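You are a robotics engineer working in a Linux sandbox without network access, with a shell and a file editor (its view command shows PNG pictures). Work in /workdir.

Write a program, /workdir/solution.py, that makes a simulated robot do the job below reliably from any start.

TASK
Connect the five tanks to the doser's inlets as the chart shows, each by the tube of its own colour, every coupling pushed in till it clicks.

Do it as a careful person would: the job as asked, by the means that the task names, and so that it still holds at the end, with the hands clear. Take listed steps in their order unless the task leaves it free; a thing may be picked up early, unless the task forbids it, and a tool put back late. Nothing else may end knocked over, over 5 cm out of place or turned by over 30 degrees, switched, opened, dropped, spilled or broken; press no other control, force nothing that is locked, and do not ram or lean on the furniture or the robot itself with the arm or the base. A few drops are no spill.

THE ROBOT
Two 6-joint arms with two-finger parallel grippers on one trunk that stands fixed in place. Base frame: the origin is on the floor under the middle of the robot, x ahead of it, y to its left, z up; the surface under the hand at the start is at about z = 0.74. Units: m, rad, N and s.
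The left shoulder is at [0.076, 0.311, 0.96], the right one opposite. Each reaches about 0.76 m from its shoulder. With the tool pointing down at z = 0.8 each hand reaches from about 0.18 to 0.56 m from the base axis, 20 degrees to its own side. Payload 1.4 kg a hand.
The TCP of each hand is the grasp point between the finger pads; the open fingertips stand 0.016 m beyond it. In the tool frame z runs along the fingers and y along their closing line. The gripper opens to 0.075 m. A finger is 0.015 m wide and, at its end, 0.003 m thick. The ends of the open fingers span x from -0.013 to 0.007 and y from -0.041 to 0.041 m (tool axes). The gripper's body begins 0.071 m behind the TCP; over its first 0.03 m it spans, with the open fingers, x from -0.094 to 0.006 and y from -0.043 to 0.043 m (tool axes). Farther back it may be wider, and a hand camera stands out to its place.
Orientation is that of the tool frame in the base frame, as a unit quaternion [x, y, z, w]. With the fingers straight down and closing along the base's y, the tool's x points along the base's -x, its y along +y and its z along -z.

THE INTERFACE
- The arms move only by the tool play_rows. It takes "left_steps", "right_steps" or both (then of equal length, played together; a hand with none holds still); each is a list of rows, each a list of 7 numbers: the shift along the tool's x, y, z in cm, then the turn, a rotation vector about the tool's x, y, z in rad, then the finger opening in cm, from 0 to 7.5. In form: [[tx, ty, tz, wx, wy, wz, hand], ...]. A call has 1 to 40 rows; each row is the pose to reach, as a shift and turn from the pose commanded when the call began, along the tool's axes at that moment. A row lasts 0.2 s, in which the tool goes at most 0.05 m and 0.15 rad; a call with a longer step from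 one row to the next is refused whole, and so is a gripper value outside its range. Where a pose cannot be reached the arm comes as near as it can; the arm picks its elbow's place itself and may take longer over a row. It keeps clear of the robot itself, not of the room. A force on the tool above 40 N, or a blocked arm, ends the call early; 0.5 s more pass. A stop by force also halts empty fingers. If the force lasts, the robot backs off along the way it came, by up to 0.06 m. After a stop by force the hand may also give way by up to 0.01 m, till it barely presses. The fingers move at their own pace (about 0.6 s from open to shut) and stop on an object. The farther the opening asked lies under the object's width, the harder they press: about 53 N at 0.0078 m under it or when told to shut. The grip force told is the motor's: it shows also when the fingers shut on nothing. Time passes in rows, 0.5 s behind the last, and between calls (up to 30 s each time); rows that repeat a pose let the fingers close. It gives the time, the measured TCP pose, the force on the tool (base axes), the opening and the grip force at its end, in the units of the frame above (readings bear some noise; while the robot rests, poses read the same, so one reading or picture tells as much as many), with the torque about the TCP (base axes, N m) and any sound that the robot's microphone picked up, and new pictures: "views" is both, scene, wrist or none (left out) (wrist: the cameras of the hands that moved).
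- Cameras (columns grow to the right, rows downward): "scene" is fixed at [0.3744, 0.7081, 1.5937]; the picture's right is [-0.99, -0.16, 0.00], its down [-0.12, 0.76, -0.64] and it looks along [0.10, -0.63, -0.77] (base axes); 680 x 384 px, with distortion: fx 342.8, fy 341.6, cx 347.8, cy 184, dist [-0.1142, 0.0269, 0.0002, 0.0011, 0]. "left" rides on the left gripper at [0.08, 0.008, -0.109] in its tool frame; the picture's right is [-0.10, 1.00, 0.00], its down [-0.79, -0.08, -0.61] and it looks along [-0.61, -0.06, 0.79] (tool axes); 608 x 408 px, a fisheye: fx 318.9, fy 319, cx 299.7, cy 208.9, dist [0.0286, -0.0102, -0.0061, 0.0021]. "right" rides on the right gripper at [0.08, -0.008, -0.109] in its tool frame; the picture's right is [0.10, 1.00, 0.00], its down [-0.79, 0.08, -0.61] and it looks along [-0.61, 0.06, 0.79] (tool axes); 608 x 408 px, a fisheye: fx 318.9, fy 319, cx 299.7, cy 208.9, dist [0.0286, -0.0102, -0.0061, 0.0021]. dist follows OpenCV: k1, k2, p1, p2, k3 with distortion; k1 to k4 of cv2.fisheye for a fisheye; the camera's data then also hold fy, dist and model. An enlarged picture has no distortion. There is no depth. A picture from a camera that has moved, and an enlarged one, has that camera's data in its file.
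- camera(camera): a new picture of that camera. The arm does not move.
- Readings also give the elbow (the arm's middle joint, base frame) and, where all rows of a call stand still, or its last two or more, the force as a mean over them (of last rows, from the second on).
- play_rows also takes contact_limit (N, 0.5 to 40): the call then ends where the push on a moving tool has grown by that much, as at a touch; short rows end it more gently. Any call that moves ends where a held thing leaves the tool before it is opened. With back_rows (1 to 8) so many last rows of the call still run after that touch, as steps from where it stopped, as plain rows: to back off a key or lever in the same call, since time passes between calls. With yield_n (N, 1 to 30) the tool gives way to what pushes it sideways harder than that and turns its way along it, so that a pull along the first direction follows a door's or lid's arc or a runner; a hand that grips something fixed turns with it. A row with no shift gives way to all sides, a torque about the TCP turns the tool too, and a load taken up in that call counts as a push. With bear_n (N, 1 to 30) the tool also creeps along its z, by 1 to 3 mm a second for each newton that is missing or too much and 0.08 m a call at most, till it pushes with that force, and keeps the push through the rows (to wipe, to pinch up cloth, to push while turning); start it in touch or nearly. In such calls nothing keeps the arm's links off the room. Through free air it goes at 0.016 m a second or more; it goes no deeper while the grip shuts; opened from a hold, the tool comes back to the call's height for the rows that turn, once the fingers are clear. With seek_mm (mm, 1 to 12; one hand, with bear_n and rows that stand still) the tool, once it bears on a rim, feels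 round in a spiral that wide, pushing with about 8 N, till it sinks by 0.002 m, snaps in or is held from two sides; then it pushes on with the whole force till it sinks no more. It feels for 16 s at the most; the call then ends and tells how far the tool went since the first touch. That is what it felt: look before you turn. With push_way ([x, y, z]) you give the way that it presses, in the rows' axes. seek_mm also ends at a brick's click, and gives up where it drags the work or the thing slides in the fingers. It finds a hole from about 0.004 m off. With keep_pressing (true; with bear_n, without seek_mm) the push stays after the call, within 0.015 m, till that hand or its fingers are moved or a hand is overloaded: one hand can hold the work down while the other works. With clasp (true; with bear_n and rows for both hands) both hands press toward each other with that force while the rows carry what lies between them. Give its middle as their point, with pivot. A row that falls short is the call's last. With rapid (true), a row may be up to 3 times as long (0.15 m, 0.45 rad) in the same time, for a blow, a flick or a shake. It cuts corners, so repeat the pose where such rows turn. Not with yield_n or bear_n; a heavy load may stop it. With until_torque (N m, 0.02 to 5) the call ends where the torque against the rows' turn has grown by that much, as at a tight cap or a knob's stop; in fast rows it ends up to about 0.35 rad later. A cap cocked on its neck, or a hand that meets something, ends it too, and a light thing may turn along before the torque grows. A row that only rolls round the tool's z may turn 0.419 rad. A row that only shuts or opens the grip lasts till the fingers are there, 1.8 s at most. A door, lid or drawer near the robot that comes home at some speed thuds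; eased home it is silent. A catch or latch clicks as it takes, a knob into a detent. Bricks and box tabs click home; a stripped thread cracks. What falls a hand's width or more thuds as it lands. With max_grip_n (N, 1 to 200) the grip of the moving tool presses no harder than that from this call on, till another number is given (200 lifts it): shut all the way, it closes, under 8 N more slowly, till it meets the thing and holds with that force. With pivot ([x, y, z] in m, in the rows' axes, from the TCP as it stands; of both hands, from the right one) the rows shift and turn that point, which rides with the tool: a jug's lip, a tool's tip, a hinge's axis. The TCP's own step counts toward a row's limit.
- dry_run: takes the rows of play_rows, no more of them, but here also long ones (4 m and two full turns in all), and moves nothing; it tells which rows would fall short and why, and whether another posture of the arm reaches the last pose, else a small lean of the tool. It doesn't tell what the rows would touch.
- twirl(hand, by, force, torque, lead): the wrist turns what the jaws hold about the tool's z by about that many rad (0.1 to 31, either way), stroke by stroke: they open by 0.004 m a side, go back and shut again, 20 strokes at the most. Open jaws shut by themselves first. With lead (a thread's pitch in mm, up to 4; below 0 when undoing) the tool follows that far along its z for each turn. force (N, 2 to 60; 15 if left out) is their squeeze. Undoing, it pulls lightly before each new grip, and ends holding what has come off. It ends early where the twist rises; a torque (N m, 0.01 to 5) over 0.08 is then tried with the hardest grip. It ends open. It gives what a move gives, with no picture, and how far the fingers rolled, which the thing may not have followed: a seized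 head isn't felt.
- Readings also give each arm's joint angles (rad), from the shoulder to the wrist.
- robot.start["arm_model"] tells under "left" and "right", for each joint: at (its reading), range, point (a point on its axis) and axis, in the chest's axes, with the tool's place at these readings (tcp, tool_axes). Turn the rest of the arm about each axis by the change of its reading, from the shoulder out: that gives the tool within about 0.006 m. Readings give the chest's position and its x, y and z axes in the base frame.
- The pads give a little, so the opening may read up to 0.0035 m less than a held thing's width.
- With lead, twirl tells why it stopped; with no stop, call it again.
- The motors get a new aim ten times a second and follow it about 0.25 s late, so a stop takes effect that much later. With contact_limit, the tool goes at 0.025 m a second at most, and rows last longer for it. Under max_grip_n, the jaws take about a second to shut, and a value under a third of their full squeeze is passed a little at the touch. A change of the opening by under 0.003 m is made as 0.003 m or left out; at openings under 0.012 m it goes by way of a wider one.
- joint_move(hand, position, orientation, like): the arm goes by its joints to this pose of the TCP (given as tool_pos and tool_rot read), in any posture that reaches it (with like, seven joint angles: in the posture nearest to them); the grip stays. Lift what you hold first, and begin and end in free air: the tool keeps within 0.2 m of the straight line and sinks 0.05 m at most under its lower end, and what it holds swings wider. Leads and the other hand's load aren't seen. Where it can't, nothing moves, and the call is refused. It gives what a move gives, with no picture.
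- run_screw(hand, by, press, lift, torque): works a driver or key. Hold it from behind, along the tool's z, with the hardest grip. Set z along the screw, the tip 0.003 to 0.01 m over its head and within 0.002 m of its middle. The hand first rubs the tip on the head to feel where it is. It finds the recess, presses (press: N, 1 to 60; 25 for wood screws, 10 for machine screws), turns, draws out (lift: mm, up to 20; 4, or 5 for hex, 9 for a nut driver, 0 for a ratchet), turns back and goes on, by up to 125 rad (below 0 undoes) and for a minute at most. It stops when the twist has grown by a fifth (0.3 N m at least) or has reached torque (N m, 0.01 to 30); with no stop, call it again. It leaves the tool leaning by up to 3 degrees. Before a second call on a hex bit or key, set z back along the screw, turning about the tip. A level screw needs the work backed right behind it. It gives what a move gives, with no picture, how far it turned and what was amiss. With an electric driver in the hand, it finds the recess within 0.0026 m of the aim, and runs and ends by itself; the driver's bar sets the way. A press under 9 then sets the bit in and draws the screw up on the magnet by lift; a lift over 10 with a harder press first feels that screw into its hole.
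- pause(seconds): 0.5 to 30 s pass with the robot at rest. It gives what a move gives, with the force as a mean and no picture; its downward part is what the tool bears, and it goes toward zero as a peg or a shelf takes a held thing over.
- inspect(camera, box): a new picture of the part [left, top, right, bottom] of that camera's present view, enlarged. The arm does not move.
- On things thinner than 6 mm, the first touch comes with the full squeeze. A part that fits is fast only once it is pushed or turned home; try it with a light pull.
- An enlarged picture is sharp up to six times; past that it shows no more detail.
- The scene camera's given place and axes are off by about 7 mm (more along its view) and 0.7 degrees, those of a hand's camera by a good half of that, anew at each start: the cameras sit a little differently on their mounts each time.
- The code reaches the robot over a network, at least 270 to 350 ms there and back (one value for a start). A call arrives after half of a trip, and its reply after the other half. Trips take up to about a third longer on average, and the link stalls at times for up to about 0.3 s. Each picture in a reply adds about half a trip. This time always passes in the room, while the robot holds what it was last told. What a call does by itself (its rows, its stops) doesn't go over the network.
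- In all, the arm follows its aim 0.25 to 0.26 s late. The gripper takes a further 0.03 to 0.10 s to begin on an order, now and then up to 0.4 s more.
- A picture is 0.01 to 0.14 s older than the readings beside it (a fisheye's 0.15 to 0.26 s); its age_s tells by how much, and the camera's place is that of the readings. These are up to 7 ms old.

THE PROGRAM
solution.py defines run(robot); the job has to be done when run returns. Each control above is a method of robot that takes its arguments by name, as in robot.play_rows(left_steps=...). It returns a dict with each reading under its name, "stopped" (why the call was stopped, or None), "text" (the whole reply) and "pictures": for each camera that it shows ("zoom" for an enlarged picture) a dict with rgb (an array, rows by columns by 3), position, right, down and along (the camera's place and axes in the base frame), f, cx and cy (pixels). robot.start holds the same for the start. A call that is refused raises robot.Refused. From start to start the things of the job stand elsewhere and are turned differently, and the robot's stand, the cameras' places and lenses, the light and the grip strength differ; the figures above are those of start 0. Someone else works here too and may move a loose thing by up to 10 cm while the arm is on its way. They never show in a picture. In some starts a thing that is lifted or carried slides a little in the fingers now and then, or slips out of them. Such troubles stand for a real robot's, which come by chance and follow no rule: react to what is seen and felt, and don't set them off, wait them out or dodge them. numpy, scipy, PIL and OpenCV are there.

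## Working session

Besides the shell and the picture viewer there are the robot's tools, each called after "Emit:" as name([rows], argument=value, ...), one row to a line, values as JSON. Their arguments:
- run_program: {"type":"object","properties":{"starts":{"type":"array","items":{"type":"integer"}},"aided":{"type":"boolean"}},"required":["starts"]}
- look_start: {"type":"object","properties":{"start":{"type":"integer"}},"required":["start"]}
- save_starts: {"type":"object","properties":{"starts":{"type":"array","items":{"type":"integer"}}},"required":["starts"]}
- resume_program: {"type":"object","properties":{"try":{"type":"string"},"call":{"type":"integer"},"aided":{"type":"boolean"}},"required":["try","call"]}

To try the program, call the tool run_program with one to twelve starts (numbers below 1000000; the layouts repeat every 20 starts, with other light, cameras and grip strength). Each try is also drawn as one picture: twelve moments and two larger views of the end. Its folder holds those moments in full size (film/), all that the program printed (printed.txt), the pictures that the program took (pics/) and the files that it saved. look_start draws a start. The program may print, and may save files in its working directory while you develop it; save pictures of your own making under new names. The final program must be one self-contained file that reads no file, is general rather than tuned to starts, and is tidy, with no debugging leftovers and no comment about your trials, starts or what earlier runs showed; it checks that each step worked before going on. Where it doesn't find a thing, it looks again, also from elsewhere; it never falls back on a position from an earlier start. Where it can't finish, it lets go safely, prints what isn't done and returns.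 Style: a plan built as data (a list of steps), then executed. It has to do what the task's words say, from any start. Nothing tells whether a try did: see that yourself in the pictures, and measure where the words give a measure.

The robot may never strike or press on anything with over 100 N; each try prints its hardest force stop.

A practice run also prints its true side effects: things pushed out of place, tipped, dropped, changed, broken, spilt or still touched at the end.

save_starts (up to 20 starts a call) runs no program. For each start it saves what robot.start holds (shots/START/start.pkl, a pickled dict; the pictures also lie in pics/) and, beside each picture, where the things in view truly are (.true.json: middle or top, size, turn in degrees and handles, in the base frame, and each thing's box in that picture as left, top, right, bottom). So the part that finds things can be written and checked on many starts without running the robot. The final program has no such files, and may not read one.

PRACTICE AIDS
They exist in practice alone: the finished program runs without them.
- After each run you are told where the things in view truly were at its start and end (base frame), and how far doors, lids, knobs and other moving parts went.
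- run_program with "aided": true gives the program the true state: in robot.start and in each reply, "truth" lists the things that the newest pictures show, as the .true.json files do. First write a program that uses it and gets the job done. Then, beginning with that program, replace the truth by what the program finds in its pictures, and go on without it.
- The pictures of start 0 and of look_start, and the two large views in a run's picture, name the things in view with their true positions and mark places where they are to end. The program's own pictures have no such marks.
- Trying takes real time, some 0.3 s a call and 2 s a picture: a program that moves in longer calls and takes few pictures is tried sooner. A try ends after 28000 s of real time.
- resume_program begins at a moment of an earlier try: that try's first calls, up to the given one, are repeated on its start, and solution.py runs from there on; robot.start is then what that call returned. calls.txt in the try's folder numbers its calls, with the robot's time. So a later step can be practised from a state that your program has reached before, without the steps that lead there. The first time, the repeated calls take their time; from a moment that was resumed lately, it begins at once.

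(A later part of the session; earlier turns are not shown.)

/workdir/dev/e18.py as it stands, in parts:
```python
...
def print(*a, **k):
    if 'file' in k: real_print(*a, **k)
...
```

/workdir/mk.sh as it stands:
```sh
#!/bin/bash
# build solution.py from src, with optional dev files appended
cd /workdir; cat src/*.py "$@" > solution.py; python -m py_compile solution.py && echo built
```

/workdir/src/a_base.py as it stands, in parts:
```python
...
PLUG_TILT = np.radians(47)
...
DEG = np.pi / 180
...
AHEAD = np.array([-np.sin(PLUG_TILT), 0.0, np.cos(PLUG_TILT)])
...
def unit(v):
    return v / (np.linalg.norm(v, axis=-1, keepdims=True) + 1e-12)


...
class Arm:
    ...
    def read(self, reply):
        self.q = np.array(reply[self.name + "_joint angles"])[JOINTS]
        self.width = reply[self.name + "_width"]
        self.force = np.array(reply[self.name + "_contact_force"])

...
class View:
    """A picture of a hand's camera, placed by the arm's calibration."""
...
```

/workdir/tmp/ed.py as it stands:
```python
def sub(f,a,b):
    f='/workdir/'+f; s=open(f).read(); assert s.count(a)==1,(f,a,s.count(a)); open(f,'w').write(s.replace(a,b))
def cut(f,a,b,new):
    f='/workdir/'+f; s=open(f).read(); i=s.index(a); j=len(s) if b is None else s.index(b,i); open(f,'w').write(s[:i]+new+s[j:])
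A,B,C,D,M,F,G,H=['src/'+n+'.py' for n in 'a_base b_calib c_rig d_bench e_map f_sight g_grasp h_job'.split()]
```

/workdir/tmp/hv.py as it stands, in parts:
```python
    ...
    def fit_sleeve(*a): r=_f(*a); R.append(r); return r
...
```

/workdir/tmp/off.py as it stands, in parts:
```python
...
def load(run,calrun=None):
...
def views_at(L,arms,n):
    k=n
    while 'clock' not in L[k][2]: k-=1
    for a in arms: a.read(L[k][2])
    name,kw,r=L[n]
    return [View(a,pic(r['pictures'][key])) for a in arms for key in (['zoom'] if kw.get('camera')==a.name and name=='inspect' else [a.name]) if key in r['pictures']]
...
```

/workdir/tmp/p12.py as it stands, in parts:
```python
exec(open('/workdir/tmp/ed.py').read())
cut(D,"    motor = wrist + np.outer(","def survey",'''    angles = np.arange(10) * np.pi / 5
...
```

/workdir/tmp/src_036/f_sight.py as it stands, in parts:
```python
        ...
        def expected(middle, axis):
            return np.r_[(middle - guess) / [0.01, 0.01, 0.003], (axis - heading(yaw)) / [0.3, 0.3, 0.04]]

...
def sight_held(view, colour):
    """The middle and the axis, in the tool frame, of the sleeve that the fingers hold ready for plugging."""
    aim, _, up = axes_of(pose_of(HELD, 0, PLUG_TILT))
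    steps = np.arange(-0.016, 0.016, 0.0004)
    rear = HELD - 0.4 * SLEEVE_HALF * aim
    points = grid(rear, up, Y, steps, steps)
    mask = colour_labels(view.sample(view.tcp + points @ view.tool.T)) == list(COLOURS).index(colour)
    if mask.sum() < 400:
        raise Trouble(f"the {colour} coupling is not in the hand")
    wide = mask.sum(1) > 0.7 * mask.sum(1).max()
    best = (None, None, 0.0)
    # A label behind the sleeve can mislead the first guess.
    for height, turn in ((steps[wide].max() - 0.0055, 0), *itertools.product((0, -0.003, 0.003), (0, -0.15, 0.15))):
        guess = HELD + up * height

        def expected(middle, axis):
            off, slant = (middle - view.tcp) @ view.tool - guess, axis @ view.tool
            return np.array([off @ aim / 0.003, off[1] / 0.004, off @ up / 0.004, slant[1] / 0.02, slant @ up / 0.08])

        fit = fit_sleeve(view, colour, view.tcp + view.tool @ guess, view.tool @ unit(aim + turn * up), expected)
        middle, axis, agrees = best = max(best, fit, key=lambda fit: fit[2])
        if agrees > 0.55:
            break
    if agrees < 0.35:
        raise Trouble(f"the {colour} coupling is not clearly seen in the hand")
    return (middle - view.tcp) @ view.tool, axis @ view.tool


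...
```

```bash
cd /workdir; cat tmp/hv.py; cat tmp/hs.py; cat dev/wrap.py; cat dev/e18.py
```

```text
exec(open('/workdir/tmp/off.py').read())
ims=[]
for a in sys.argv[1:]:
    run,n,c=a.split(':'); L,arms,bench=load(run); v=views_at(L,arms,int(n))[0]
    im=np.clip(v.rgb*1.2,0,255).astype(np.uint8).copy(); R=[]
    _f=fit_sleeve
    def fit_sleeve(*a): r=_f(*a); R.append(r); return r
    m,ax=sight_held(v,c); fit_sleeve=_f
    print(a,m*1000,np.arctan2(ax[2],-ax[0])/DEG,ax[1]/DEG,[round(r[2],2) for r in R],L[int(n)][2]['pictures']['zoom'].get('age_s'))
    M,A=v.tcp+v.tool@m,v.tool@ax
    for p in v.project(outline(v.eye,M,A)[0]): cv2.circle(im,p.round().astype(int).tolist(),2,(255,255,255),-1)
    ims.append(cv2.resize(im,(450,450)))
save('a.jpg',np.hstack(ims))
import re,glob,numpy as np
np.set_printoptions(precision=1,suppress=True,linewidth=200)
R=[];odd=[]
for d in sorted(glob.glob('runs/02[6-9]_*')+glob.glob('runs/03[0567]_*')):
    try: T=open(d+'/dev.txt').read()
    except: continue
    for m in re.finditer(r'\[(\d+)\] sight_held \[([^\]]*)\] tilt (\S+) yaw (\S+)',T):
        v=list(map(float,m[2].split()))+[float(m[3]),float(m[4])]; R.append(v)
        if abs(v[3]-47.3)>3 or abs(v[1])>1.3: odd.append((d[5:],m[1],v))
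R=np.array(R); print(len(R)); print(np.percentile(R,[0,.5,2,10,50,90,98,99.5,100],axis=0).T)
for o in odd: print(*o)


# ======== DEV WRAPPER
import pickle, time, traceback
np.set_printoptions(precision=1, suppress=True, linewidth=220)
class Spy:
    def __init__(s, robot):
        s.r = robot; s.start = robot.start; s.Refused = robot.Refused; s.n = 0; s.last = robot.start
        s.f = open('log.pkl', 'wb'); s.put('start', {}, robot.start)
    def put(s, name, kw, r):
        r = dict(r); r['pictures'] = {k: dict(p, rgb=cv2.imencode('.jpg', p['rgb'], [cv2.IMWRITE_JPEG_QUALITY, 97, cv2.IMWRITE_JPEG_SAMPLING_FACTOR, cv2.IMWRITE_JPEG_SAMPLING_FACTOR_444])[1]) for k, p in r.get('pictures', {}).items()}
        pickle.dump((name, kw, r), s.f); s.f.flush()
    def __getattr__(s, name):
        def f(**kw):
            r = getattr(s.r, name)(**kw); s.n += 1; s.put(name, kw, r)
            if 'clock' in r: s.last = r
            if r.get('truth'): s.truth = r['truth']
            odd = [l[:170] for l in r['text'].split('\n') if not l.startswith(('left_', 'right_', 'left joints', 'right joints', 'chest', 'clock', 'stops so')) and 'of its own' not in l]
            odd = [l.replace('approached as far as the arm can', '').replace('(1 is at the shoulder)', '') for l in odd if 'as much as was asked' not in l]
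            if odd: say('!!', odd)
            return r
        return f
LOG = open('dev.txt', 'w')
def say(*a):
    print(f'[{SPY.n}]', *a, file=LOG, flush=True)
def keep(tag, obj):
    pickle.dump(obj, open(f'{tag}.pkl', 'wb'))
import os
ARGS = []
def spy_on(owner, name, show):
    f = getattr(owner, name) if owner else globals()[name]
    def g(*a, **k):
        if name.startswith('sight_s') or name.startswith('sight_t'): ARGS.append((name, SPY.n, copy.deepcopy(a[1:]))); keep('args', ARGS)
        try: r = f(*a, **k)
        except Trouble as e:
            say(name, 'TROUBLE', e); raise
        t = show(r, *a, **k)
        if t is not None: say(name, *t)
        return r
    setattr(owner, name, g) if owner else globals().__setitem__(name, g)
def tr(colour, near):
    c = [t for t in SPY.__dict__.get('truth', []) if t['name'] == colour + ' coupling']
    if not c: return None
    t = min(c, key=lambda t: np.linalg.norm(np.array(t['centre']) - near))
    return (np.array(t['centre']) * 1000).astype(int).tolist(), t['yaw'], t['tilt']
def gs(g): return f'{g.colour} {(g.point[:2]*1000).astype(int)} yaw {g.yaw/DEG:.0f} reach {g.reach*100:.0f} {"F" if g.flipped else ""} t{g.tilt/DEG:.0f} l{g.lean/DEG:.0f} o{g.opening*1000:.0f} c{g.cost:.1f}'
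spy_on(None, 'sight_sleeve', lambda r, v, c, p, y, s: (v.arm.name[0], r[0] * 1000, round(r[1] / DEG), 'true', tr(c, r[0])))
spy_on(None, 'sight_tube', lambda r, v, c, p, y, s: (v.arm.name[0], (r[0] - p) * 1000, round((r[1] - y) / DEG)))
spy_on(None, 'sight_held', lambda r, v, c: (r[0] * 1000, 'tilt %.1f yaw %.1f' % (np.arctan2(r[1][2], -r[1][0]) / DEG, r[1][1] / DEG), 'at', (v.tcp + v.tool @ (r[0] + 0.003 * r[1])) * 1000, 'true', tr(c, v.tcp)))
spy_on(None, 'sight_hole', lambda r, v, row, s: (r if r is None else r * 1000, (r is not None) and (r - s) * 1000))
spy_on(None, 'sight_gap', lambda r, v, c, row, s: (c, row.kind, r and round(r * 1000, 1), tr(c, s)))
spy_on(None, 'resting_place', lambda r, a, t, *_: (gs(r[1]),))
spy_on(Job, 'plan_connection', lambda r, j, e: ([gs(g) for g in r[0][1].values()], ' '.join(u[0] + l[0] for u, l, _ in j.table.covers)))
spy_on(Job, 'plan_shift', lambda r, j, c, h: (round(c, 1), [(k, round(v)) for k, _, v in h], [gs(g) for g in r[0][1].values()], r[1][2][:2] * 1000, round(r[1][2][3] / DEG)) if r else (round(c, 1), [(k, round(v)) for k, _, v in h]))
spy_on(None, 'laying_place', lambda r, a, t: (r * 1000,))
spy_on(Rig, 'grip', lambda r, rig, o: ([(a.name[0], a.width, a.pose()[:3] * 1000, int(a.pose()[4] / DEG)) for a in o],) if 0.0 in o.values() else None)
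spy_on(Job, 'press', lambda r, j, a, tip, p, t, F, af: (max(F), r, round(t / DEG), 'aim', p * 1000, 'at', a.locate(tip) * 1000, a.force))
def save_cal(j):
    keep('cal', ([a.error for a in j.arms], {k: r.values for k, r in j.bench.rows.items()}, [a.balance for a in j.arms], [a.hidden for a in j.arms]))
    say([r.values * [1000, 1000, 1000, 57.3] for r in j.bench.rows.values()])
    for a in j.arms: say(a.error * np.r_[[57.3] * 6, [1000] * 3, 57.3, 57.3, [1000] * 3, [57.3] * 3])
spy_on(Job, 'find_sockets', lambda r, j: save_cal(j))
def shot(tag=''):
    r = SPY.r.camera(camera='scene'); SPY.n += 1; SPY.put('camera', {'tag': tag}, r)
import sys, types, zlib, copy
def register():
    m = types.ModuleType(__name__); m.__dict__.update(globals()); sys.modules[__name__] = m
def snapshot(job, extra=None):
    register(); r = job.rig.robot; job.rig.robot = None; rgb = job.table and job.table.rgb
    if job.table: job.table.rgb = None
    for a in job.arms: a.lens = dict(a.lens, rgb=np.zeros_like(a.lens['rgb']))
    open(f'state{SPY.n}.z', 'wb').write(zlib.compress(pickle.dumps((job, extra)), 1))
    job.rig.robot = r
    if job.table: job.table.rgb = rgb
def restore(run, n):
    register(); job, extra = pickle.loads(zlib.decompress(open(f'/workdir/runs/{run}/state{n}.z', 'rb').read()))
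    job.rig.robot = SPY; SPY.n = n; save_cal(job)
    return job, extra

STORY = []
STEPS = 'find_sockets read_chart map_table choose take shift lay lift regrasp present plug check_couplings push_home park'.split()
DEPTH = [0]
def stepper(name):
    f = getattr(Job, name)
    def g(job, *a, **k):
        if DEPTH[0]: return f(job, *a, **k)
        DEPTH[0] += 1; say('==', name); held = job.holding and job.holding[0].held.colour[0]
        try: r = f(job, *a, **k)
        except Trouble as e:
            say('END', e); STORY.append(f'[{SPY.n} {name}: {str(e)[:60]}]'); shot('end'); raise
        finally: DEPTH[0] -= 1
        if name == 'map_table': snapshot(job)
        elif name != 'choose' and job.table: shot(name)
        if name == 'shift': STORY.append('s' + held)
        if name == 'plug': STORY.append('P')
        if name == 'push_home': STORY.append('H')
        if name == 'lay': STORY.append('L')
        if name == 'lift': STORY.append(job.holding[0].held.colour[0])
        STORY.job = job
        return r
    setattr(Job, name, g)
class Story(list): job = None
STORY = Story()
for n in STEPS: stepper(n)
real_run, real_print = run, print
def print(*a, **k):
    if 'file' in k: real_print(*a, **k)
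def run(robot):
    global SPY
    SPY = Spy(robot)
    try: real_run(SPY)
    except Exception: STORY.append(traceback.format_exc()[-600:])
    real_print(len(STORY.job.bench.connected) if STORY.job else None, SPY.n, *STORY)
```

```bash
cd /workdir; cat src/a_base.py src/c_rig.py
```

```text
"""Connects five tanks to a doser's inlets as the chart shows.

The arms are soft and their readings are off by degrees, so each one is first
calibrated on the two rows of sockets, and every grasp and every push is then
aimed with the hand's own camera. A tube is always carried by both of its ends,
because a free end springs over the edge of the table.
"""
import itertools
from collections import Counter
from contextlib import suppress
from dataclasses import dataclass, replace

import cv2
import numpy as np
from scipy.ndimage import gaussian_filter1d, map_coordinates
from scipy.optimize import least_squares, linear_sum_assignment
from scipy.sparse import coo_matrix
from scipy.sparse.csgraph import dijkstra
from scipy.spatial.transform import Rotation
from scipy.stats import siegelslopes

# The equipment (m).
TABLE = 0.74
SOCKET_HEIGHT = 0.05
PITCH = {"rack": 0.052, "doser": 0.050}
SLEEVE_RADIUS, SLEEVE_HALF, BEVEL, STEM, CONE = 0.0075, 0.014, 0.0008, 0.014, 0.008
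# The stem, the cone and the tube as balls on a sleeve's axis: place and radius.
BEYOND_SLEEVE = [(0.015, 0.0035), (0.018, 0.0035), (0.022, 0.0035), (0.026, 0.0035), (-0.015, 0.005),
                 (-0.018, 0.0048), (-0.022, 0.0042), (-0.026, 0.004), (-0.031, 0.004)]
TUBE_RADIUS, TUBE_LENGTH = 0.0025, 0.585
# Boxes round the rack and the doser: from and to what depth behind the face, half width, top.
BODIES = {"rack": [(0.0, 0.09, 0.14, 0.82), (0.012, 0.09, 0.128, 0.91), (0.035, 0.062, 0.12, 0.925)],
          "doser": [(0.0, 0.16, 0.135, 0.862), (0.02, 0.16, 0.12, 0.877)]}
# The robot keeps its hands from its own trunk: at these heights, by its own reckoning, they stay ahead of these x.
TRUNK = (0.87, 0.90, 1.0, 1.05), (0.174, 0.16, 0.14, 0.12)
# By how much the fit of a sleeve's outline is started turned (rad) and shifted along the sleeve.
GUESSES = (0, 0), (0, -0.006), (-0.25, 0), (0.25, 0), (0, 0.006), (-0.5, 0), (0.5, 0)
# Colour: hue, its tolerance (degrees) and the least saturation.
COLOURS = {"red": (3, 16, 0.42), "yellow": (50, 17, 0.42), "green": (135, 38, 0.30),
           "blue": (216, 24, 0.30), "purple": (283, 34, 0.26)}

# The arms, joint by joint from the shoulder out.
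JOINTS = [0, 1, 3, 4, 5, 6]
STIFFNESS = np.array([80.0, 80.0, 80.0, 10.0, 10.0, 10.0])
FRICTION = np.array([0.005, 0.015, 0.014, 0.014, 0.010, 0.006])
# Within these limits an arm neither folds onto its own shoulder nor stretches out straight.
ROOM = np.array([[-2.0, 2.0], [-0.6, 2.0], [0.4, 2.72], [-2.0, 2.0], [0.0, 3.1], [-2.1, 2.1]])
ELBOW_UP = np.array([0.0, 0.5, 1.8, 0.7, 1.57, 0.0])
# Spread of an arm's errors: joints, base shift and tilt, camera shift and turn.
ERROR_SPREAD = np.array([0.04] * 6 + [0.008, 0.004, 0.004] + [0.005] * 2 + [0.005] * 3 + [0.007] * 3)
FINGER_END = np.array([0.003, 0.0015, 0.0145])
# The tilt at which the gripper clears the tanks while it plugs, and a sleeve's place in the tool frame then.
PLUG_TILT = np.radians(47)
HELD = np.array([-0.001, 0.0, 0.014])
FINGERTIP = 0.016
HOVER = 0.05
# A stem first touches the face this far under its hole, where the camera sees over the sleeve.
DIP = 0.012
# Where it then tries the hole, to the left and up, and the forces (N) of such a touch.
SEARCH = 0.001 * np.array([(0, 0)] * 3 + [(0, 2.5), (0, -2.5), (2.5, 0), (-2.5, 0), (0, 5), (0, -5)])
TOUCH = 2, 4, 6, 7, 7, 7
# The pushes that click it home: each one's force, how deep the stem must be in for it, and by how many degrees the
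# hand rocks for it, since a stem that is not level jams half way.
THRUSTS = (24, 0.0015, 0), (31, 0.004, 0), (31, 0.004, 5), (31, 0.004, -3), (31, 0.004, 9), (34, 0.004, 2)
# A push aims this much downward, against the hand's riding up.
SLANT = 0.1
TILTS = PLUG_TILT - 3 * np.pi / 180, PLUG_TILT + 14 * np.pi / 180
# The way a tube is lifted: how far before the face, z, the share of its length between the hands, the ends' yaw.
LIFT = (0.11, 0.80, 0.95, 90), (0.21, 0.81, 0.88, 65), (0.24, 0.97, 0.86, 60)
# How far from a sleeve's middle its end of the tube can be gripped.
REACHES = 0.0, *np.arange(0.035, 0.25, 0.01)
# Ends are put down no farther right than this y, and no farther left than this from the middle of the bench.
SIDE_LIMITS = -0.50, 0.44
# Where an end is put down for a new grip, the next entry for each try: how far before the face, and the share of the
# tube's length between the hands.
RESTS = (0.12, 0.92), (0.12, 0.85), (0.09, 0.85), (0.15, 0.85), (0.11, 0.78)
ROW_OF = {"left": "rack", "right": "doser"}

# Where the hands look for the sockets from: x, y between them, z and tilt (degrees).
SEARCH_VIEWS = [(0.32, 0.10, 0.94, 45), (0.33, 0.20, 0.92, 47), (0.33, 0.0, 0.92, 47), (0.35, 0.10, 0.90, 52),
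                (0.32, -0.10, 0.94, 45), (0.32, 0.30, 0.94, 45)]
# For each hand: how far before the face, y from the middle of its own row, z, yaw and tilt (degrees).
CALIBRATION_VIEWS = [((0.11, 0.0, 0.87, 0, 50), (0.11, 0.0, 0.87, 0, 50)),
                     ((0.15, 0.20, 0.92, -25, 47), (0.13, 0.22, 0.91, 15, 47)),
                     ((0.14, 0.04, 0.98, 0, 20), (0.14, 0.02, 0.98, 0, 20)),
                     ((0.13, -0.24, 0.91, -15, 47), (0.15, -0.20, 0.92, 25, 47)),
                     ((0.18, -0.12, 0.95, -5, 32), (0.18, -0.10, 0.95, 10, 32))]

# Where the right hand looks at the chart from: how far before the face, y from the middle of the bench, and z.
CHART_VIEWS = [(0.07, -0.13, 1.02), (0.07, -0.17, 1.04), (0.07, -0.08, 1.0), (0.05, -0.24, 1.06), (0.08, -0.13, 0.96)]

# Where both hands look at the table from, the next entry after each setback: how far before the face, and shifts in y.
TABLE_VIEWS = [(0.14, (0.11, -0.11)), (0.17, (0.17, 0.0, -0.17)), (0.11, (0.14, 0.03, -0.14))]

PLAN = [("find_sockets",), ("read_chart",), ("map_table",), ("choose",), ("check_couplings",), ("park",)]
SETBACKS = 14

X, Y, Z = np.eye(3)
DEG = np.pi / 180
DOWN = np.diag([-1.0, 1.0, -1.0])
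# In the tool frame, the way that a sleeve held for plugging points.
AHEAD = np.array([-np.sin(PLUG_TILT), 0.0, np.cos(PLUG_TILT)])


class Trouble(Exception):
    """A step did not work."""


# ---------------------------------------------------------------- geometry

def unit(v):
    return v / (np.linalg.norm(v, axis=-1, keepdims=True) + 1e-12)


def rot(vector):
    return cv2.Rodrigues(np.asarray(vector, float))[0]


def rotvec(matrix):
    return Rotation.from_matrix(matrix).as_rotvec()


def heading(yaw):
    return np.array([np.cos(yaw), np.sin(yaw), 0.0])


def pose_of(point, yaw=0.0, tilt=0.0, lean=0.0):
    """A pose is a place and three angles: the fingers point down, tip forward
    by the tilt and sideways by the lean, and forward is the yaw's heading."""
    return np.array([*point, yaw, tilt, lean], float)


def axes_of(pose):
    return rot(Z * pose[3]) @ rot(X * pose[5]) @ rot(-Y * pose[4]) @ DOWN


def angles_of(axes):
    yaw, lean, back = Rotation.from_matrix(axes @ DOWN).as_euler("ZXY")
    return yaw, -back, lean


def placing(local, point, yaw, tilt=0.0, lean=0.0):
    """The pose that brings a point of the tool frame to a point of the room."""
    pose = pose_of(point, yaw, tilt, lean)
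    pose[:3] -= axes_of(pose) @ local
    return pose


class Arm:
    """Kinematics, calibration and state of one arm."""

    def __init__(self, name, start):
        model, chest = start["arm_model"][name], np.array(start["chest position"])
        self.name = name
        self.side = 1 if name == "left" else -1
        self.axis = unit(np.array(model["axis"])[JOINTS])
        self.point = np.array(model["point"])[JOINTS] + chest
        self.at = np.array(model["at"])[JOINTS]
        self.range = np.array(model["range"])[JOINTS]
        self.tcp = np.array(model["tcp"]) + chest
        self.tool = Rotation.from_matrix(np.array(model["tool_axes"]).T).as_matrix()
        self.error = np.zeros(len(ERROR_SPREAD))
        self.read(start)
        self.command, self.sure = self.q.copy(), False
        self.opening = self.width
        self.held = None
        self.balance = np.ones(3, np.float32)
        self.hidden = None
        picture = start["pictures"][name]
        place, axes = self.chain(self.q)[:2]
        camera = np.array([picture["right"], picture["down"], picture["along"]]).T
        self.mount = axes.T @ (picture["position"] - place), Rotation.from_matrix(axes.T @ camera).as_matrix()
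        self.lens = picture

    def read(self, reply):
        self.q = np.array(reply[self.name + "_joint angles"])[JOINTS]
        self.width = reply[self.name + "_width"]
        self.force = np.array(reply[self.name + "_contact_force"])

    @property
    def holds(self):
        return self.held is not None and -0.0038 < self.width - 2 * self.held.radius < 0.001

    def chain(self, q):
        """The tool's place and axes and the joints' axes and points, as the robot reckons them."""
        turn, shift, axes, points = np.eye(3), np.zeros(3), [], []
        for axis, point, angle in zip(self.axis, self.point, q - self.at):
            axes.append(turn @ axis)
            points.append(turn @ point + shift)
            step = rot(axis * angle)
            shift = shift + turn @ (point - step @ point)
            turn = turn @ step
        return turn @ self.tcp + shift, turn @ self.tool, np.array(axes), np.array(points)

    def frame(self, q):
        """The same as they truly are."""
        place, tool, axes, points = self.chain(q + self.error[:6])
        tilt, foot = rot([*self.error[9:11], 0.0]), self.point[0]
        origin = foot + self.error[6:9]
        return tilt @ (place - foot) + origin, tilt @ tool, axes @ tilt.T, (points - foot) @ tilt.T + origin

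    def pose(self, q=None):
        place, tool = self.frame(self.q if q is None else q)[:2]
        return pose_of(place, *angles_of(tool))

    def locate(self, local):
        place, tool = self.frame(self.q)[:2]
        return place + tool @ local

    def jacobian(self, q, point):
        axes, points = self.frame(q)[2:]
        return np.c_[np.cross(axes, point - points), axes].T

    def solve(self, pose, seed=None):
        """The joint readings at a pose, or None if it is out of reach."""
        goal = axes_of(pose)
        if seed is None:
            bearing = np.arctan2(*(pose[:3] - self.point[0])[1::-1])
            seed = ELBOW_UP + self.side * np.array([-bearing, 0, 0, 0, 0, pose[3] - bearing])
        q = np.array(seed)
        for _ in range(30):
            place, tool, axes, points = self.frame(q)
            miss = np.r_[pose[:3] - place, rotvec(goal @ tool.T)]
            if np.abs(miss).max() < 1e-5:
                return q
            slope = np.c_[np.cross(axes, place - points), axes].T
            q = q + np.clip(np.linalg.solve(slope.T @ slope + 1e-6 * np.eye(6), slope.T @ miss), -0.4, 0.4)
        return None

    def reaches(self, pose, margin=0.04):
        q = self.solve(pose)
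        return q is not None and all(np.all((q > limits[:, 0] + margin) & (q < limits[:, 1] - margin))
                                     for limits in (self.range, ROOM))

    def nearest(self, pose):
        """The pose, drawn in toward the shoulder till it is within reach."""
        easy = np.r_[max(pose[0], 0.34), self.side * 0.3, 0.9, pose[3:]]
        return next((step for step in np.linspace(pose, easy, 25) if self.reaches(step)), easy)


class View:
    """A picture of a hand's camera, placed by the arm's calibration."""

    def __init__(self, arm, picture):
        self.arm, self.q, self.width = arm, arm.q.copy(), arm.width
        self.raw = picture["rgb"]
        self.focal = np.array([picture["f"], picture.get("fy", picture["f"])])
        self.centre = np.array([picture["cx"], picture["cy"]])
        self.fisheye = np.array(picture["dist"]) if picture.get("model") == "fisheye" else None
        self.whole = self if self.fisheye is not None else View(arm, arm.lens)
        self.place()

    def place(self):
        self.tcp, self.tool = self.arm.frame(self.q)[:2]
        self.eye = self.tcp + self.tool @ (self.arm.mount[0] + self.arm.error[11:14])
        self.axes = self.tool @ rot(self.arm.error[14:17]) @ self.arm.mount[1]

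    @property
    def rgb(self):
        return self.raw * self.arm.balance

    def bend(self, angle):
        return 1 + np.polyval([*self.fisheye[::-1], 0], angle ** 2)

    def project(self, points):
        local = (points - self.eye) @ self.axes
        if self.fisheye is None:
            return local[..., :2] / local[..., 2:] * self.focal + self.centre
        off = np.hypot(local[..., 0], local[..., 1]) + 1e-12
        angle = np.minimum(np.arctan2(off, local[..., 2]), 1.4)
        return local[..., :2] * (angle * self.bend(angle) / off)[..., None] * self.focal + self.centre

    def rays(self, pixels):
        flat = (np.asarray(pixels, float) - self.centre) / self.focal
        if self.fisheye is None:
            return unit(np.concatenate([flat, np.ones_like(flat[..., :1])], -1)) @ self.axes.T
        angle = off = np.linalg.norm(flat, axis=-1, keepdims=True) + 1e-12
        for _ in range(8):
            angle = off / self.bend(angle)
        return np.concatenate([flat * np.sin(angle) / off, np.cos(angle)], -1) @ self.axes.T

    def sample(self, points, image=None, outside=0):
        """The picture's values at a grid of points of the room."""
        pixels = self.project(points).astype(np.float32)
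        return cv2.remap(self.rgb if image is None else image, pixels[..., 0], pixels[..., 1],
                         cv2.INTER_LINEAR, borderValue=outside)

    def sees(self, points):
        """Which of a grid of points lie in the picture, and not behind the open fingers."""
        inside = self.sample(points, np.ones(self.raw.shape[:2], np.float32)) > 0.99
        return inside & (self.whole.sample(points, self.arm.hidden, 1) < 0.5)


def grid(origin, down, across, rows, columns):
    return origin + np.multiply.outer(rows, down)[:, None] + np.multiply.outer(columns, across)[None]


def colour_labels(rgb, strength=1.0):
    """For each pixel the number of its tube colour, or -1. With less strength, paler colours count too."""
    hue, saturation, value = cv2.split(cv2.cvtColor(rgb.astype(np.float32) / 255, cv2.COLOR_RGB2HSV))
    labels = np.full(hue.shape, -1)
    for number, (middle, tolerance, least) in enumerate(COLOURS.values()):
        labels[(np.abs((hue - middle + 180) % 360 - 180) < tolerance) & (saturation > strength * least) & (value > 0.16)] = number
    return labels


def disc(diameter):
    return cv2.getStructuringElement(cv2.MORPH_ELLIPSE, (diameter, diameter))


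# ------------------------------------------------------------------ motion

class Rig:
    """The robot's controls, in terms of true poses."""

    def __init__(self, robot):
        self.robot = robot
        self.arms = [Arm(name, robot.start) for name in ("left", "right")]

    def other(self, arm):
        return self.arms[arm is self.arms[0]]

    def call(self, control, **arguments):
        try:
            reply = getattr(self.robot, control)(**arguments)
        except self.robot.Refused as refusal:
            raise Trouble(f"a call was refused: {refusal}")
        if "clock" in reply:
            for arm in self.arms:
                arm.read(reply)
        return reply

    def play(self, paths, **options):
        """Runs each arm through its list of joint commands."""
        for arm, path in paths.items():
            place, tool = arm.chain(arm.command)[:2]
            options[arm.name + "_steps"] = [
                np.r_[100 * (goal - place) @ tool, rotvec(tool.T @ axes), 100 * arm.opening].tolist()
                for goal, axes, _, _ in map(arm.chain, path)]
        reply = self.call("play_rows", **options)
        short = "out of reach" in reply["text"]
        for arm, path in paths.items():
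            arm.command = path[-1]
        # A stop sets the commanded pose of both hands back to the measured one.
        for arm in self.arms if reply["stopped"] else paths if short else []:
            arm.command, arm.sure = arm.q.copy(), False
        if short:
            self.confirm(paths)
            raise Trouble("a pose was out of reach")
        return reply

    def confirm(self, arms):
        """Rows count from the commanded pose, which a stop leaves only roughly known; this sets it anew."""
        for arm in arms:
            if not arm.sure:
                place, tool = arm.chain(arm.command)[:2]
                with suppress(Trouble):
                    self.call("joint_move", hand=arm.name, position=place.tolist(), like=np.insert(arm.command, 2, 0).tolist(),
                              orientation=Rotation.from_matrix(tool).as_quat().tolist())
                    arm.sure = True

    def run(self, paths, **options):
        """The same for paths of any length, with rows put in between where a step is too long."""
        paths, parts = {arm: np.array([arm.command, *np.clip(path, *arm.range.T)]) for arm, path in paths.items()}, 1
        for arm, path in paths.items():
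            tools = [arm.chain(q)[:2] for q in path]
            parts = np.maximum(parts, [np.ceil(max(np.linalg.norm(b[0] - a[0]) / 0.045, np.linalg.norm(rotvec(a[1].T @ b[1])) / 0.135))
                                       for a, b in itertools.pairwise(tools)]).astype(int)
        paths = {arm: np.concatenate([np.linspace(*path[k:k + 2], count + 1)[1:] for k, count in enumerate(parts)])
                 for arm, path in paths.items()}
        for first in range(0, parts.sum(), 40):
            reply = self.play({arm: path[first:first + 40] for arm, path in paths.items()}, **options)
            if reply["stopped"]:
                break
        return reply

    def move(self, goals, pace=0.04):
        if stopped := self.run(self.lines(goals, pace))["stopped"]:
            raise Trouble(stopped)
        self.confirm(goals)

    def reach(self, goals, pace=0.04):
        """Moves the hands as near to their poses as they can come."""
        self.move({arm: arm.nearest(pose) for arm, pose in goals.items()}, pace)

    def lower(self, poses):
        """Brings the hands down to poses at the table, the last stretch one at a time and by touch."""
        self.move({arm: pose + pose_of(0.006 * Z) for arm, pose in poses.items()}, 0.007)
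        for arm, pose in poses.items():
            for limit in (6, 10):
                self.run(self.lines({arm: pose - pose_of(0.014 * Z)}, 0.0025), contact_limit=limit)
                if arm.pose()[2] < pose[2] + 0.003:
                    break

    def lines(self, goals, pace):
        """The commands that move the hands together on straight lines, leading each joint by its friction."""
        starts = {arm: arm.pose(arm.command) for arm in goals}
        changes = [goal - starts[arm] for arm, goal in goals.items()]
        count = 1 + int(max(max(np.linalg.norm(c[:3]) / pace, np.abs(c[3:]).sum() / (3 * pace)) for c in changes))
        paths = {}
        for arm, goal in goals.items():
            path = [arm.q]
            for pose in np.linspace(starts[arm], goal, count + 1)[1:]:
                if (q := arm.solve(pose, path[-1])) is None:
                    if (q := arm.solve(goal)) is None:
                        raise Trouble(f"the {arm.name} hand cannot reach {goal[:3].round(2)}")
                    path = np.linspace(arm.q, q, count + 1)
                    break
                path.append(q)
            lead = 0.7 * FRICTION * np.clip(np.diff(path, axis=0) / 0.003, -1, 1)
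            paths[arm] = path[1:] + lead
        return paths

    def settle(self, goals, tolerance=0.001, tries=4):
        """Works the hands to their poses against the joints' friction."""
        for _ in range(tries):
            paths = {}
            for arm, pose in goals.items():
                goal, off = arm.solve(pose, arm.q), pose - arm.pose()
                if goal is not None and max(np.linalg.norm(off[:3]), 0.07 * np.abs(off[3:]).max()) > tolerance:
                    way = np.sign(goal - arm.q)
                    command = goal + way * np.maximum((arm.command - arm.q) * way, 0.7 * FRICTION)
                    command = np.where(np.abs(goal - arm.q) < 0.0015, arm.command, command)
                    paths[arm] = [command] * 2
            if not paths:
                return
            self.run(paths)

    def grip(self, openings):
        for arm, opening in openings.items():
            arm.opening = opening
        self.run({arm: [arm.command] * 4 for arm in openings})

    def look(self, arms):
        reply = self.run({arm: [arm.command] for arm in arms}, views="wrist")
        return [View(arm, reply["pictures"][arm.name]) for arm in arms]

    def zoom(self, arm, point, size):
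        """An enlarged view, that wide at the point."""
        view = View(arm, arm.lens)
        limit = np.array(view.raw.shape[1::-1])
        half = min(size / 2 / np.linalg.norm(point - view.eye) * view.focal[0], limit[1] / 2 - 1)
        middle = np.clip(view.project(point), half, limit - half)
        box = np.r_[middle - half, middle + half].astype(int).tolist()
        return View(arm, self.call("inspect", camera=arm.name, box=box)["pictures"]["zoom"])
```

```bash
cd /workdir; cat tmp/off.py | head -30; python tmp/hv.py 036_start107:781:blue 036_start104:182:purple; sed -i 's#off\[1\] / 0.004, off @ up / 0.004, slant\[1\]#off[1] / 0.001, off @ up / 0.004, slant[1]#' src/f_sight.py; ./mk.sh; python tmp/hv.py 036_start107:781:blue 036_start104:182:purple
```

```text
import pickle,sys,time,glob,os
for f in sorted(glob.glob('/workdir/src/*.py')): exec(compile(open(f).read(),f,'exec'))
np.set_printoptions(precision=1,suppress=True,linewidth=220)
def read_log(run):
    L=[]; f=open(f'/workdir/runs/{run}/log.pkl','rb')
    while True:
        try: L.append(pickle.load(f))
        except EOFError: break
    return L
def clean(h):
    parts=cv2.connectedComponents(h.astype(np.uint8))[1]; return (np.isin(parts,parts[-1])&(parts>0)).astype(np.float32)
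def pic(p): return dict(p,rgb=cv2.imdecode(p['rgb'],1))
def load(run,calrun=None):
    L=read_log(run); st=dict(read_log(calrun)[0][2] if calrun else L[0][2]); st['pictures']={k:pic(p) for k,p in st['pictures'].items()}
    arms=[Arm(h,st) for h in('left','right')]; bench=None
    c=f'/workdir/runs/{calrun or run}/cal.pkl'
    if os.path.exists(c):
        C=pickle.load(open(c,'rb'))
        for a,e,b,h in zip(arms,C[0],C[2],C[3]): a.error,a.balance,a.hidden=e,b,clean(h)
        rows={k:Row(k,v[:3]) for k,v in C[1].items()}
        for k in rows: rows[k].values=C[1][k]
        bench=Bench(rows)
    return L,arms,bench
def views_at(L,arms,n):
    k=n
    while 'clock' not in L[k][2]: k-=1
    for a in arms: a.read(L[k][2])
    name,kw,r=L[n]
    return [View(a,pic(r['pictures'][key])) for a in arms for key in (['zoom'] if kw.get('camera')==a.name and name=='inspect' else [a.name]) if key in r['pictures']]
def looks(L): return [n for n,(name,kw,r) in enumerate(L) if n and r['pictures']]
036_start107:781:blue [-1.2 -0.  13.3] 53.802802519183615 -0.28759400331151724 [np.float64(0.77)] 0.234
036_start104:182:purple [-0.7  2.3 13.5] 47.76158960030496 1.3484589544484993 [np.float64(0.48), np.float64(0.47), np.float64(0.48), np.float64(0.47), np.float64(0.65)] 0.188
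built
036_start107:781:blue [-1.2 -0.  13.3] 53.86883065632031 -0.29999882477064227 [np.float64(0.79)] 0.234
036_start104:182:purple [-1.3  2.3 14.4] 47.16056186173988 1.3423065798051854 [np.float64(0.49), np.float64(0.49), np.float64(0.52), np.float64(0.49), np.float64(0.53), np.float64(0.61)] 0.188
```

View /workdir/tmp/a.jpg

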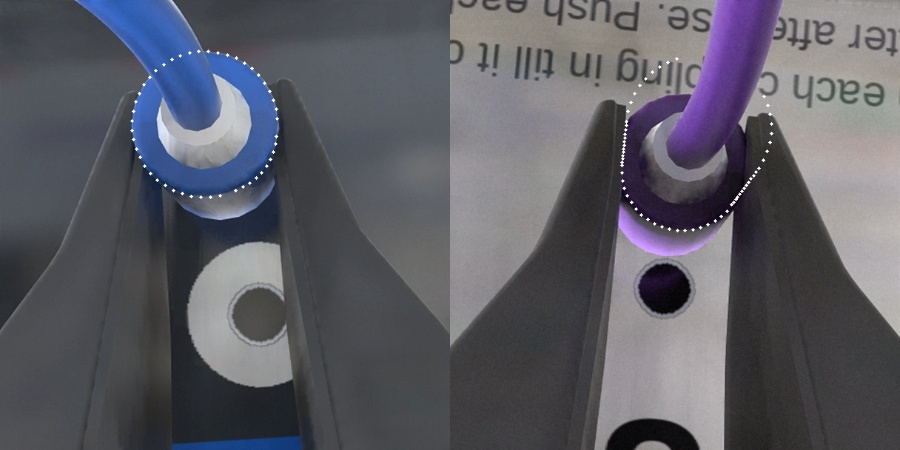

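```bash
cd /workdir; python - <<'E'
exec(open('/workdir/tmp/ed.py').read())
f='src/f_sight.py'
sub(f,'''        fit = fit_sleeve(view, colour, view.tcp + view.tool @ guess, view.tool @ unit(aim + turn * up), expected)
        middle, axis, agrees = best = max(best, fit, key=lambda fit: fit[2])
''','''        middle, axis, agrees = fit_sleeve(view, colour, view.tcp + view.tool @ guess, view.tool @ unit(aim + turn * up), expected)
        off_centre = max(abs(expected(middle, axis)[1]) - 1.2, 0)
        middle, axis, agrees = best = max(best, (middle, axis, agrees - 0.3 * off_centre), key=lambda fit: fit[2])
''')
E
python tmp/hv.py 036_start107:781:blue 036_start104:182:purple
```

```text
036_start107:781:blue [-1.2 -0.  13.3] 53.86883065632031 -0.29999882477064227 [np.float64(0.79)] 0.234
036_start104:182:purple [-4.8  1.2 13.2] 48.56534380576057 0.7977450146196765 [np.float64(0.49), np.float64(0.49), np.float64(0.52), np.float64(0.49), np.float64(0.53), np.float64(0.61), np.float64(0.62), np.float64(0.49), np.float64(0.49), np.float64(0.49)] 0.188
```

View /workdir/tmp/a.jpg

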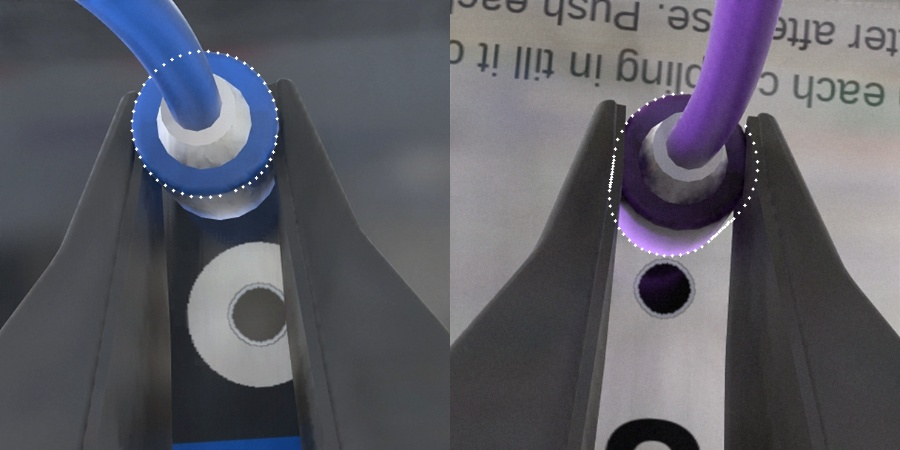

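```bash
cd /workdir; nproc; cat > tmp/hc.py <<'E'
# collect held views of runs into one pickle
exec(open('/workdir/tmp/off.py').read())
import re
out=[]
for d in sorted(glob.glob('runs/03[56]_*')):
    run=d[5:]; T=open(d+'/dev.txt').read(); L,arms,bench=load(run)
    col=None
    for line in T.split('\n'):
        m=re.match(r'\[(\d+)\] plan_connection \[.(\w+)',line)
        if m: col=m[2]
        m=re.match(r'\[(\d+)\] == (\w+)',line)
        if m: step=m[2]
        m=re.match(r'\[(\d+)\] sight_held \[([^\]]*)\] tilt (\S+) yaw (\S+)',line)
        if m:
            n=int(m[1]); v=views_at(L,arms,n)[0]
            out.append(dict(run=run,n=n,col=col,step=step,arm=v.arm.name,rgb=cv2.imencode('.jpg',v.raw,[cv2.IMWRITE_JPEG_QUALITY,98,cv2.IMWRITE_JPEG_SAMPLING_FACTOR,cv2.IMWRITE_JPEG_SAMPLING_FACTOR_444])[1],bal=v.arm.balance,focal=v.focal,centre=v.centre,tcp=v.tcp,tool=v.tool,eye=v.eye,axes=v.axes,old=list(map(float,m[2].split()))+[float(m[3])]))
pickle.dump(out,open('tmp/held.pkl','wb')); print(len(out))
E
time python tmp/hc.py
cat > tmp/he.py <<'E'
exec(open('/workdir/tmp/off.py').read())
from multiprocessing import Pool
import types
H=pickle.load(open('/workdir/tmp/held.pkl','rb'))
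def mk(h):
    v=View.__new__(View); v.raw=cv2.imdecode(h['rgb'],1); v.arm=types.SimpleNamespace(balance=h['bal']); v.fisheye=None
    for k in 'focal centre tcp tool eye axes'.split(): setattr(v,k,h[k])
    return v
if len(sys.argv)>1: exec(open(sys.argv[1]).read())
def one(h):
    cv2.setNumThreads(1)
    try: m,a=sight_held(mk(h),h['col'])
    except Trouble: return [np.nan]*7
    return [*m*1000,np.arctan2(a[2],-a[0])/DEG,*(m+0.028*a)*1000]
if __name__=='__main__':
    R=np.array(Pool(4).map(one,H))
    last={};D=[]
    for h,r in zip(H,R):
        k=(h['run'],h['arm'])
        if h['step']=='present': last[k]=(r,h['n'])
        elif k in last:
            p,n0=last.pop(k); d=r[4:]-p[4:]; up=np.array([np.cos(PLUG_TILT),0,np.sin(PLUG_TILT)])
            D.append([d@AHEAD,d[1],d@up,r[3]-p[3]])
            if not(abs(D[-1][0])<2.5 and abs(d[1])<1.2 and abs(D[-1][2])<2): print(h['run'],n0,h['n'],h['col'],p[:4],r[:4],np.array(D[-1]))
    D=np.array(D); print(len(D),'nan',np.isnan(R[:,0]).sum(),'med',np.nanmedian(D,0).round(2).tolist(),'rms',np.sqrt(np.nanmean(D**2,0)).round(2).tolist())
E
time python tmp/he.py
```

```text
2
362
036_start107 777 781 blue [-2.4  0.  12.3 46.5] [-1.2 -0.  13.3 53.8] [-0.7 -0.3  5.1  7.3]
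179 nan 0 med [0.1, -0.02, 0.01, -0.04] rms [0.27, 0.16, 0.42, 0.94]
real	0m3.730s
user	0m3.182s
sys	0m0.538s

real	0m9.688s
user	0m16.833s
sys	0m1.663s
```

```bash
cd /workdir; ./mk.sh dev/wrap.py dev/e18.py; rm -rf tmp/src_038; cp -r src tmp/src_038; df -h . | tail -1
```

```text
built
/dev/vda        252G   11G   71G  14% /
```

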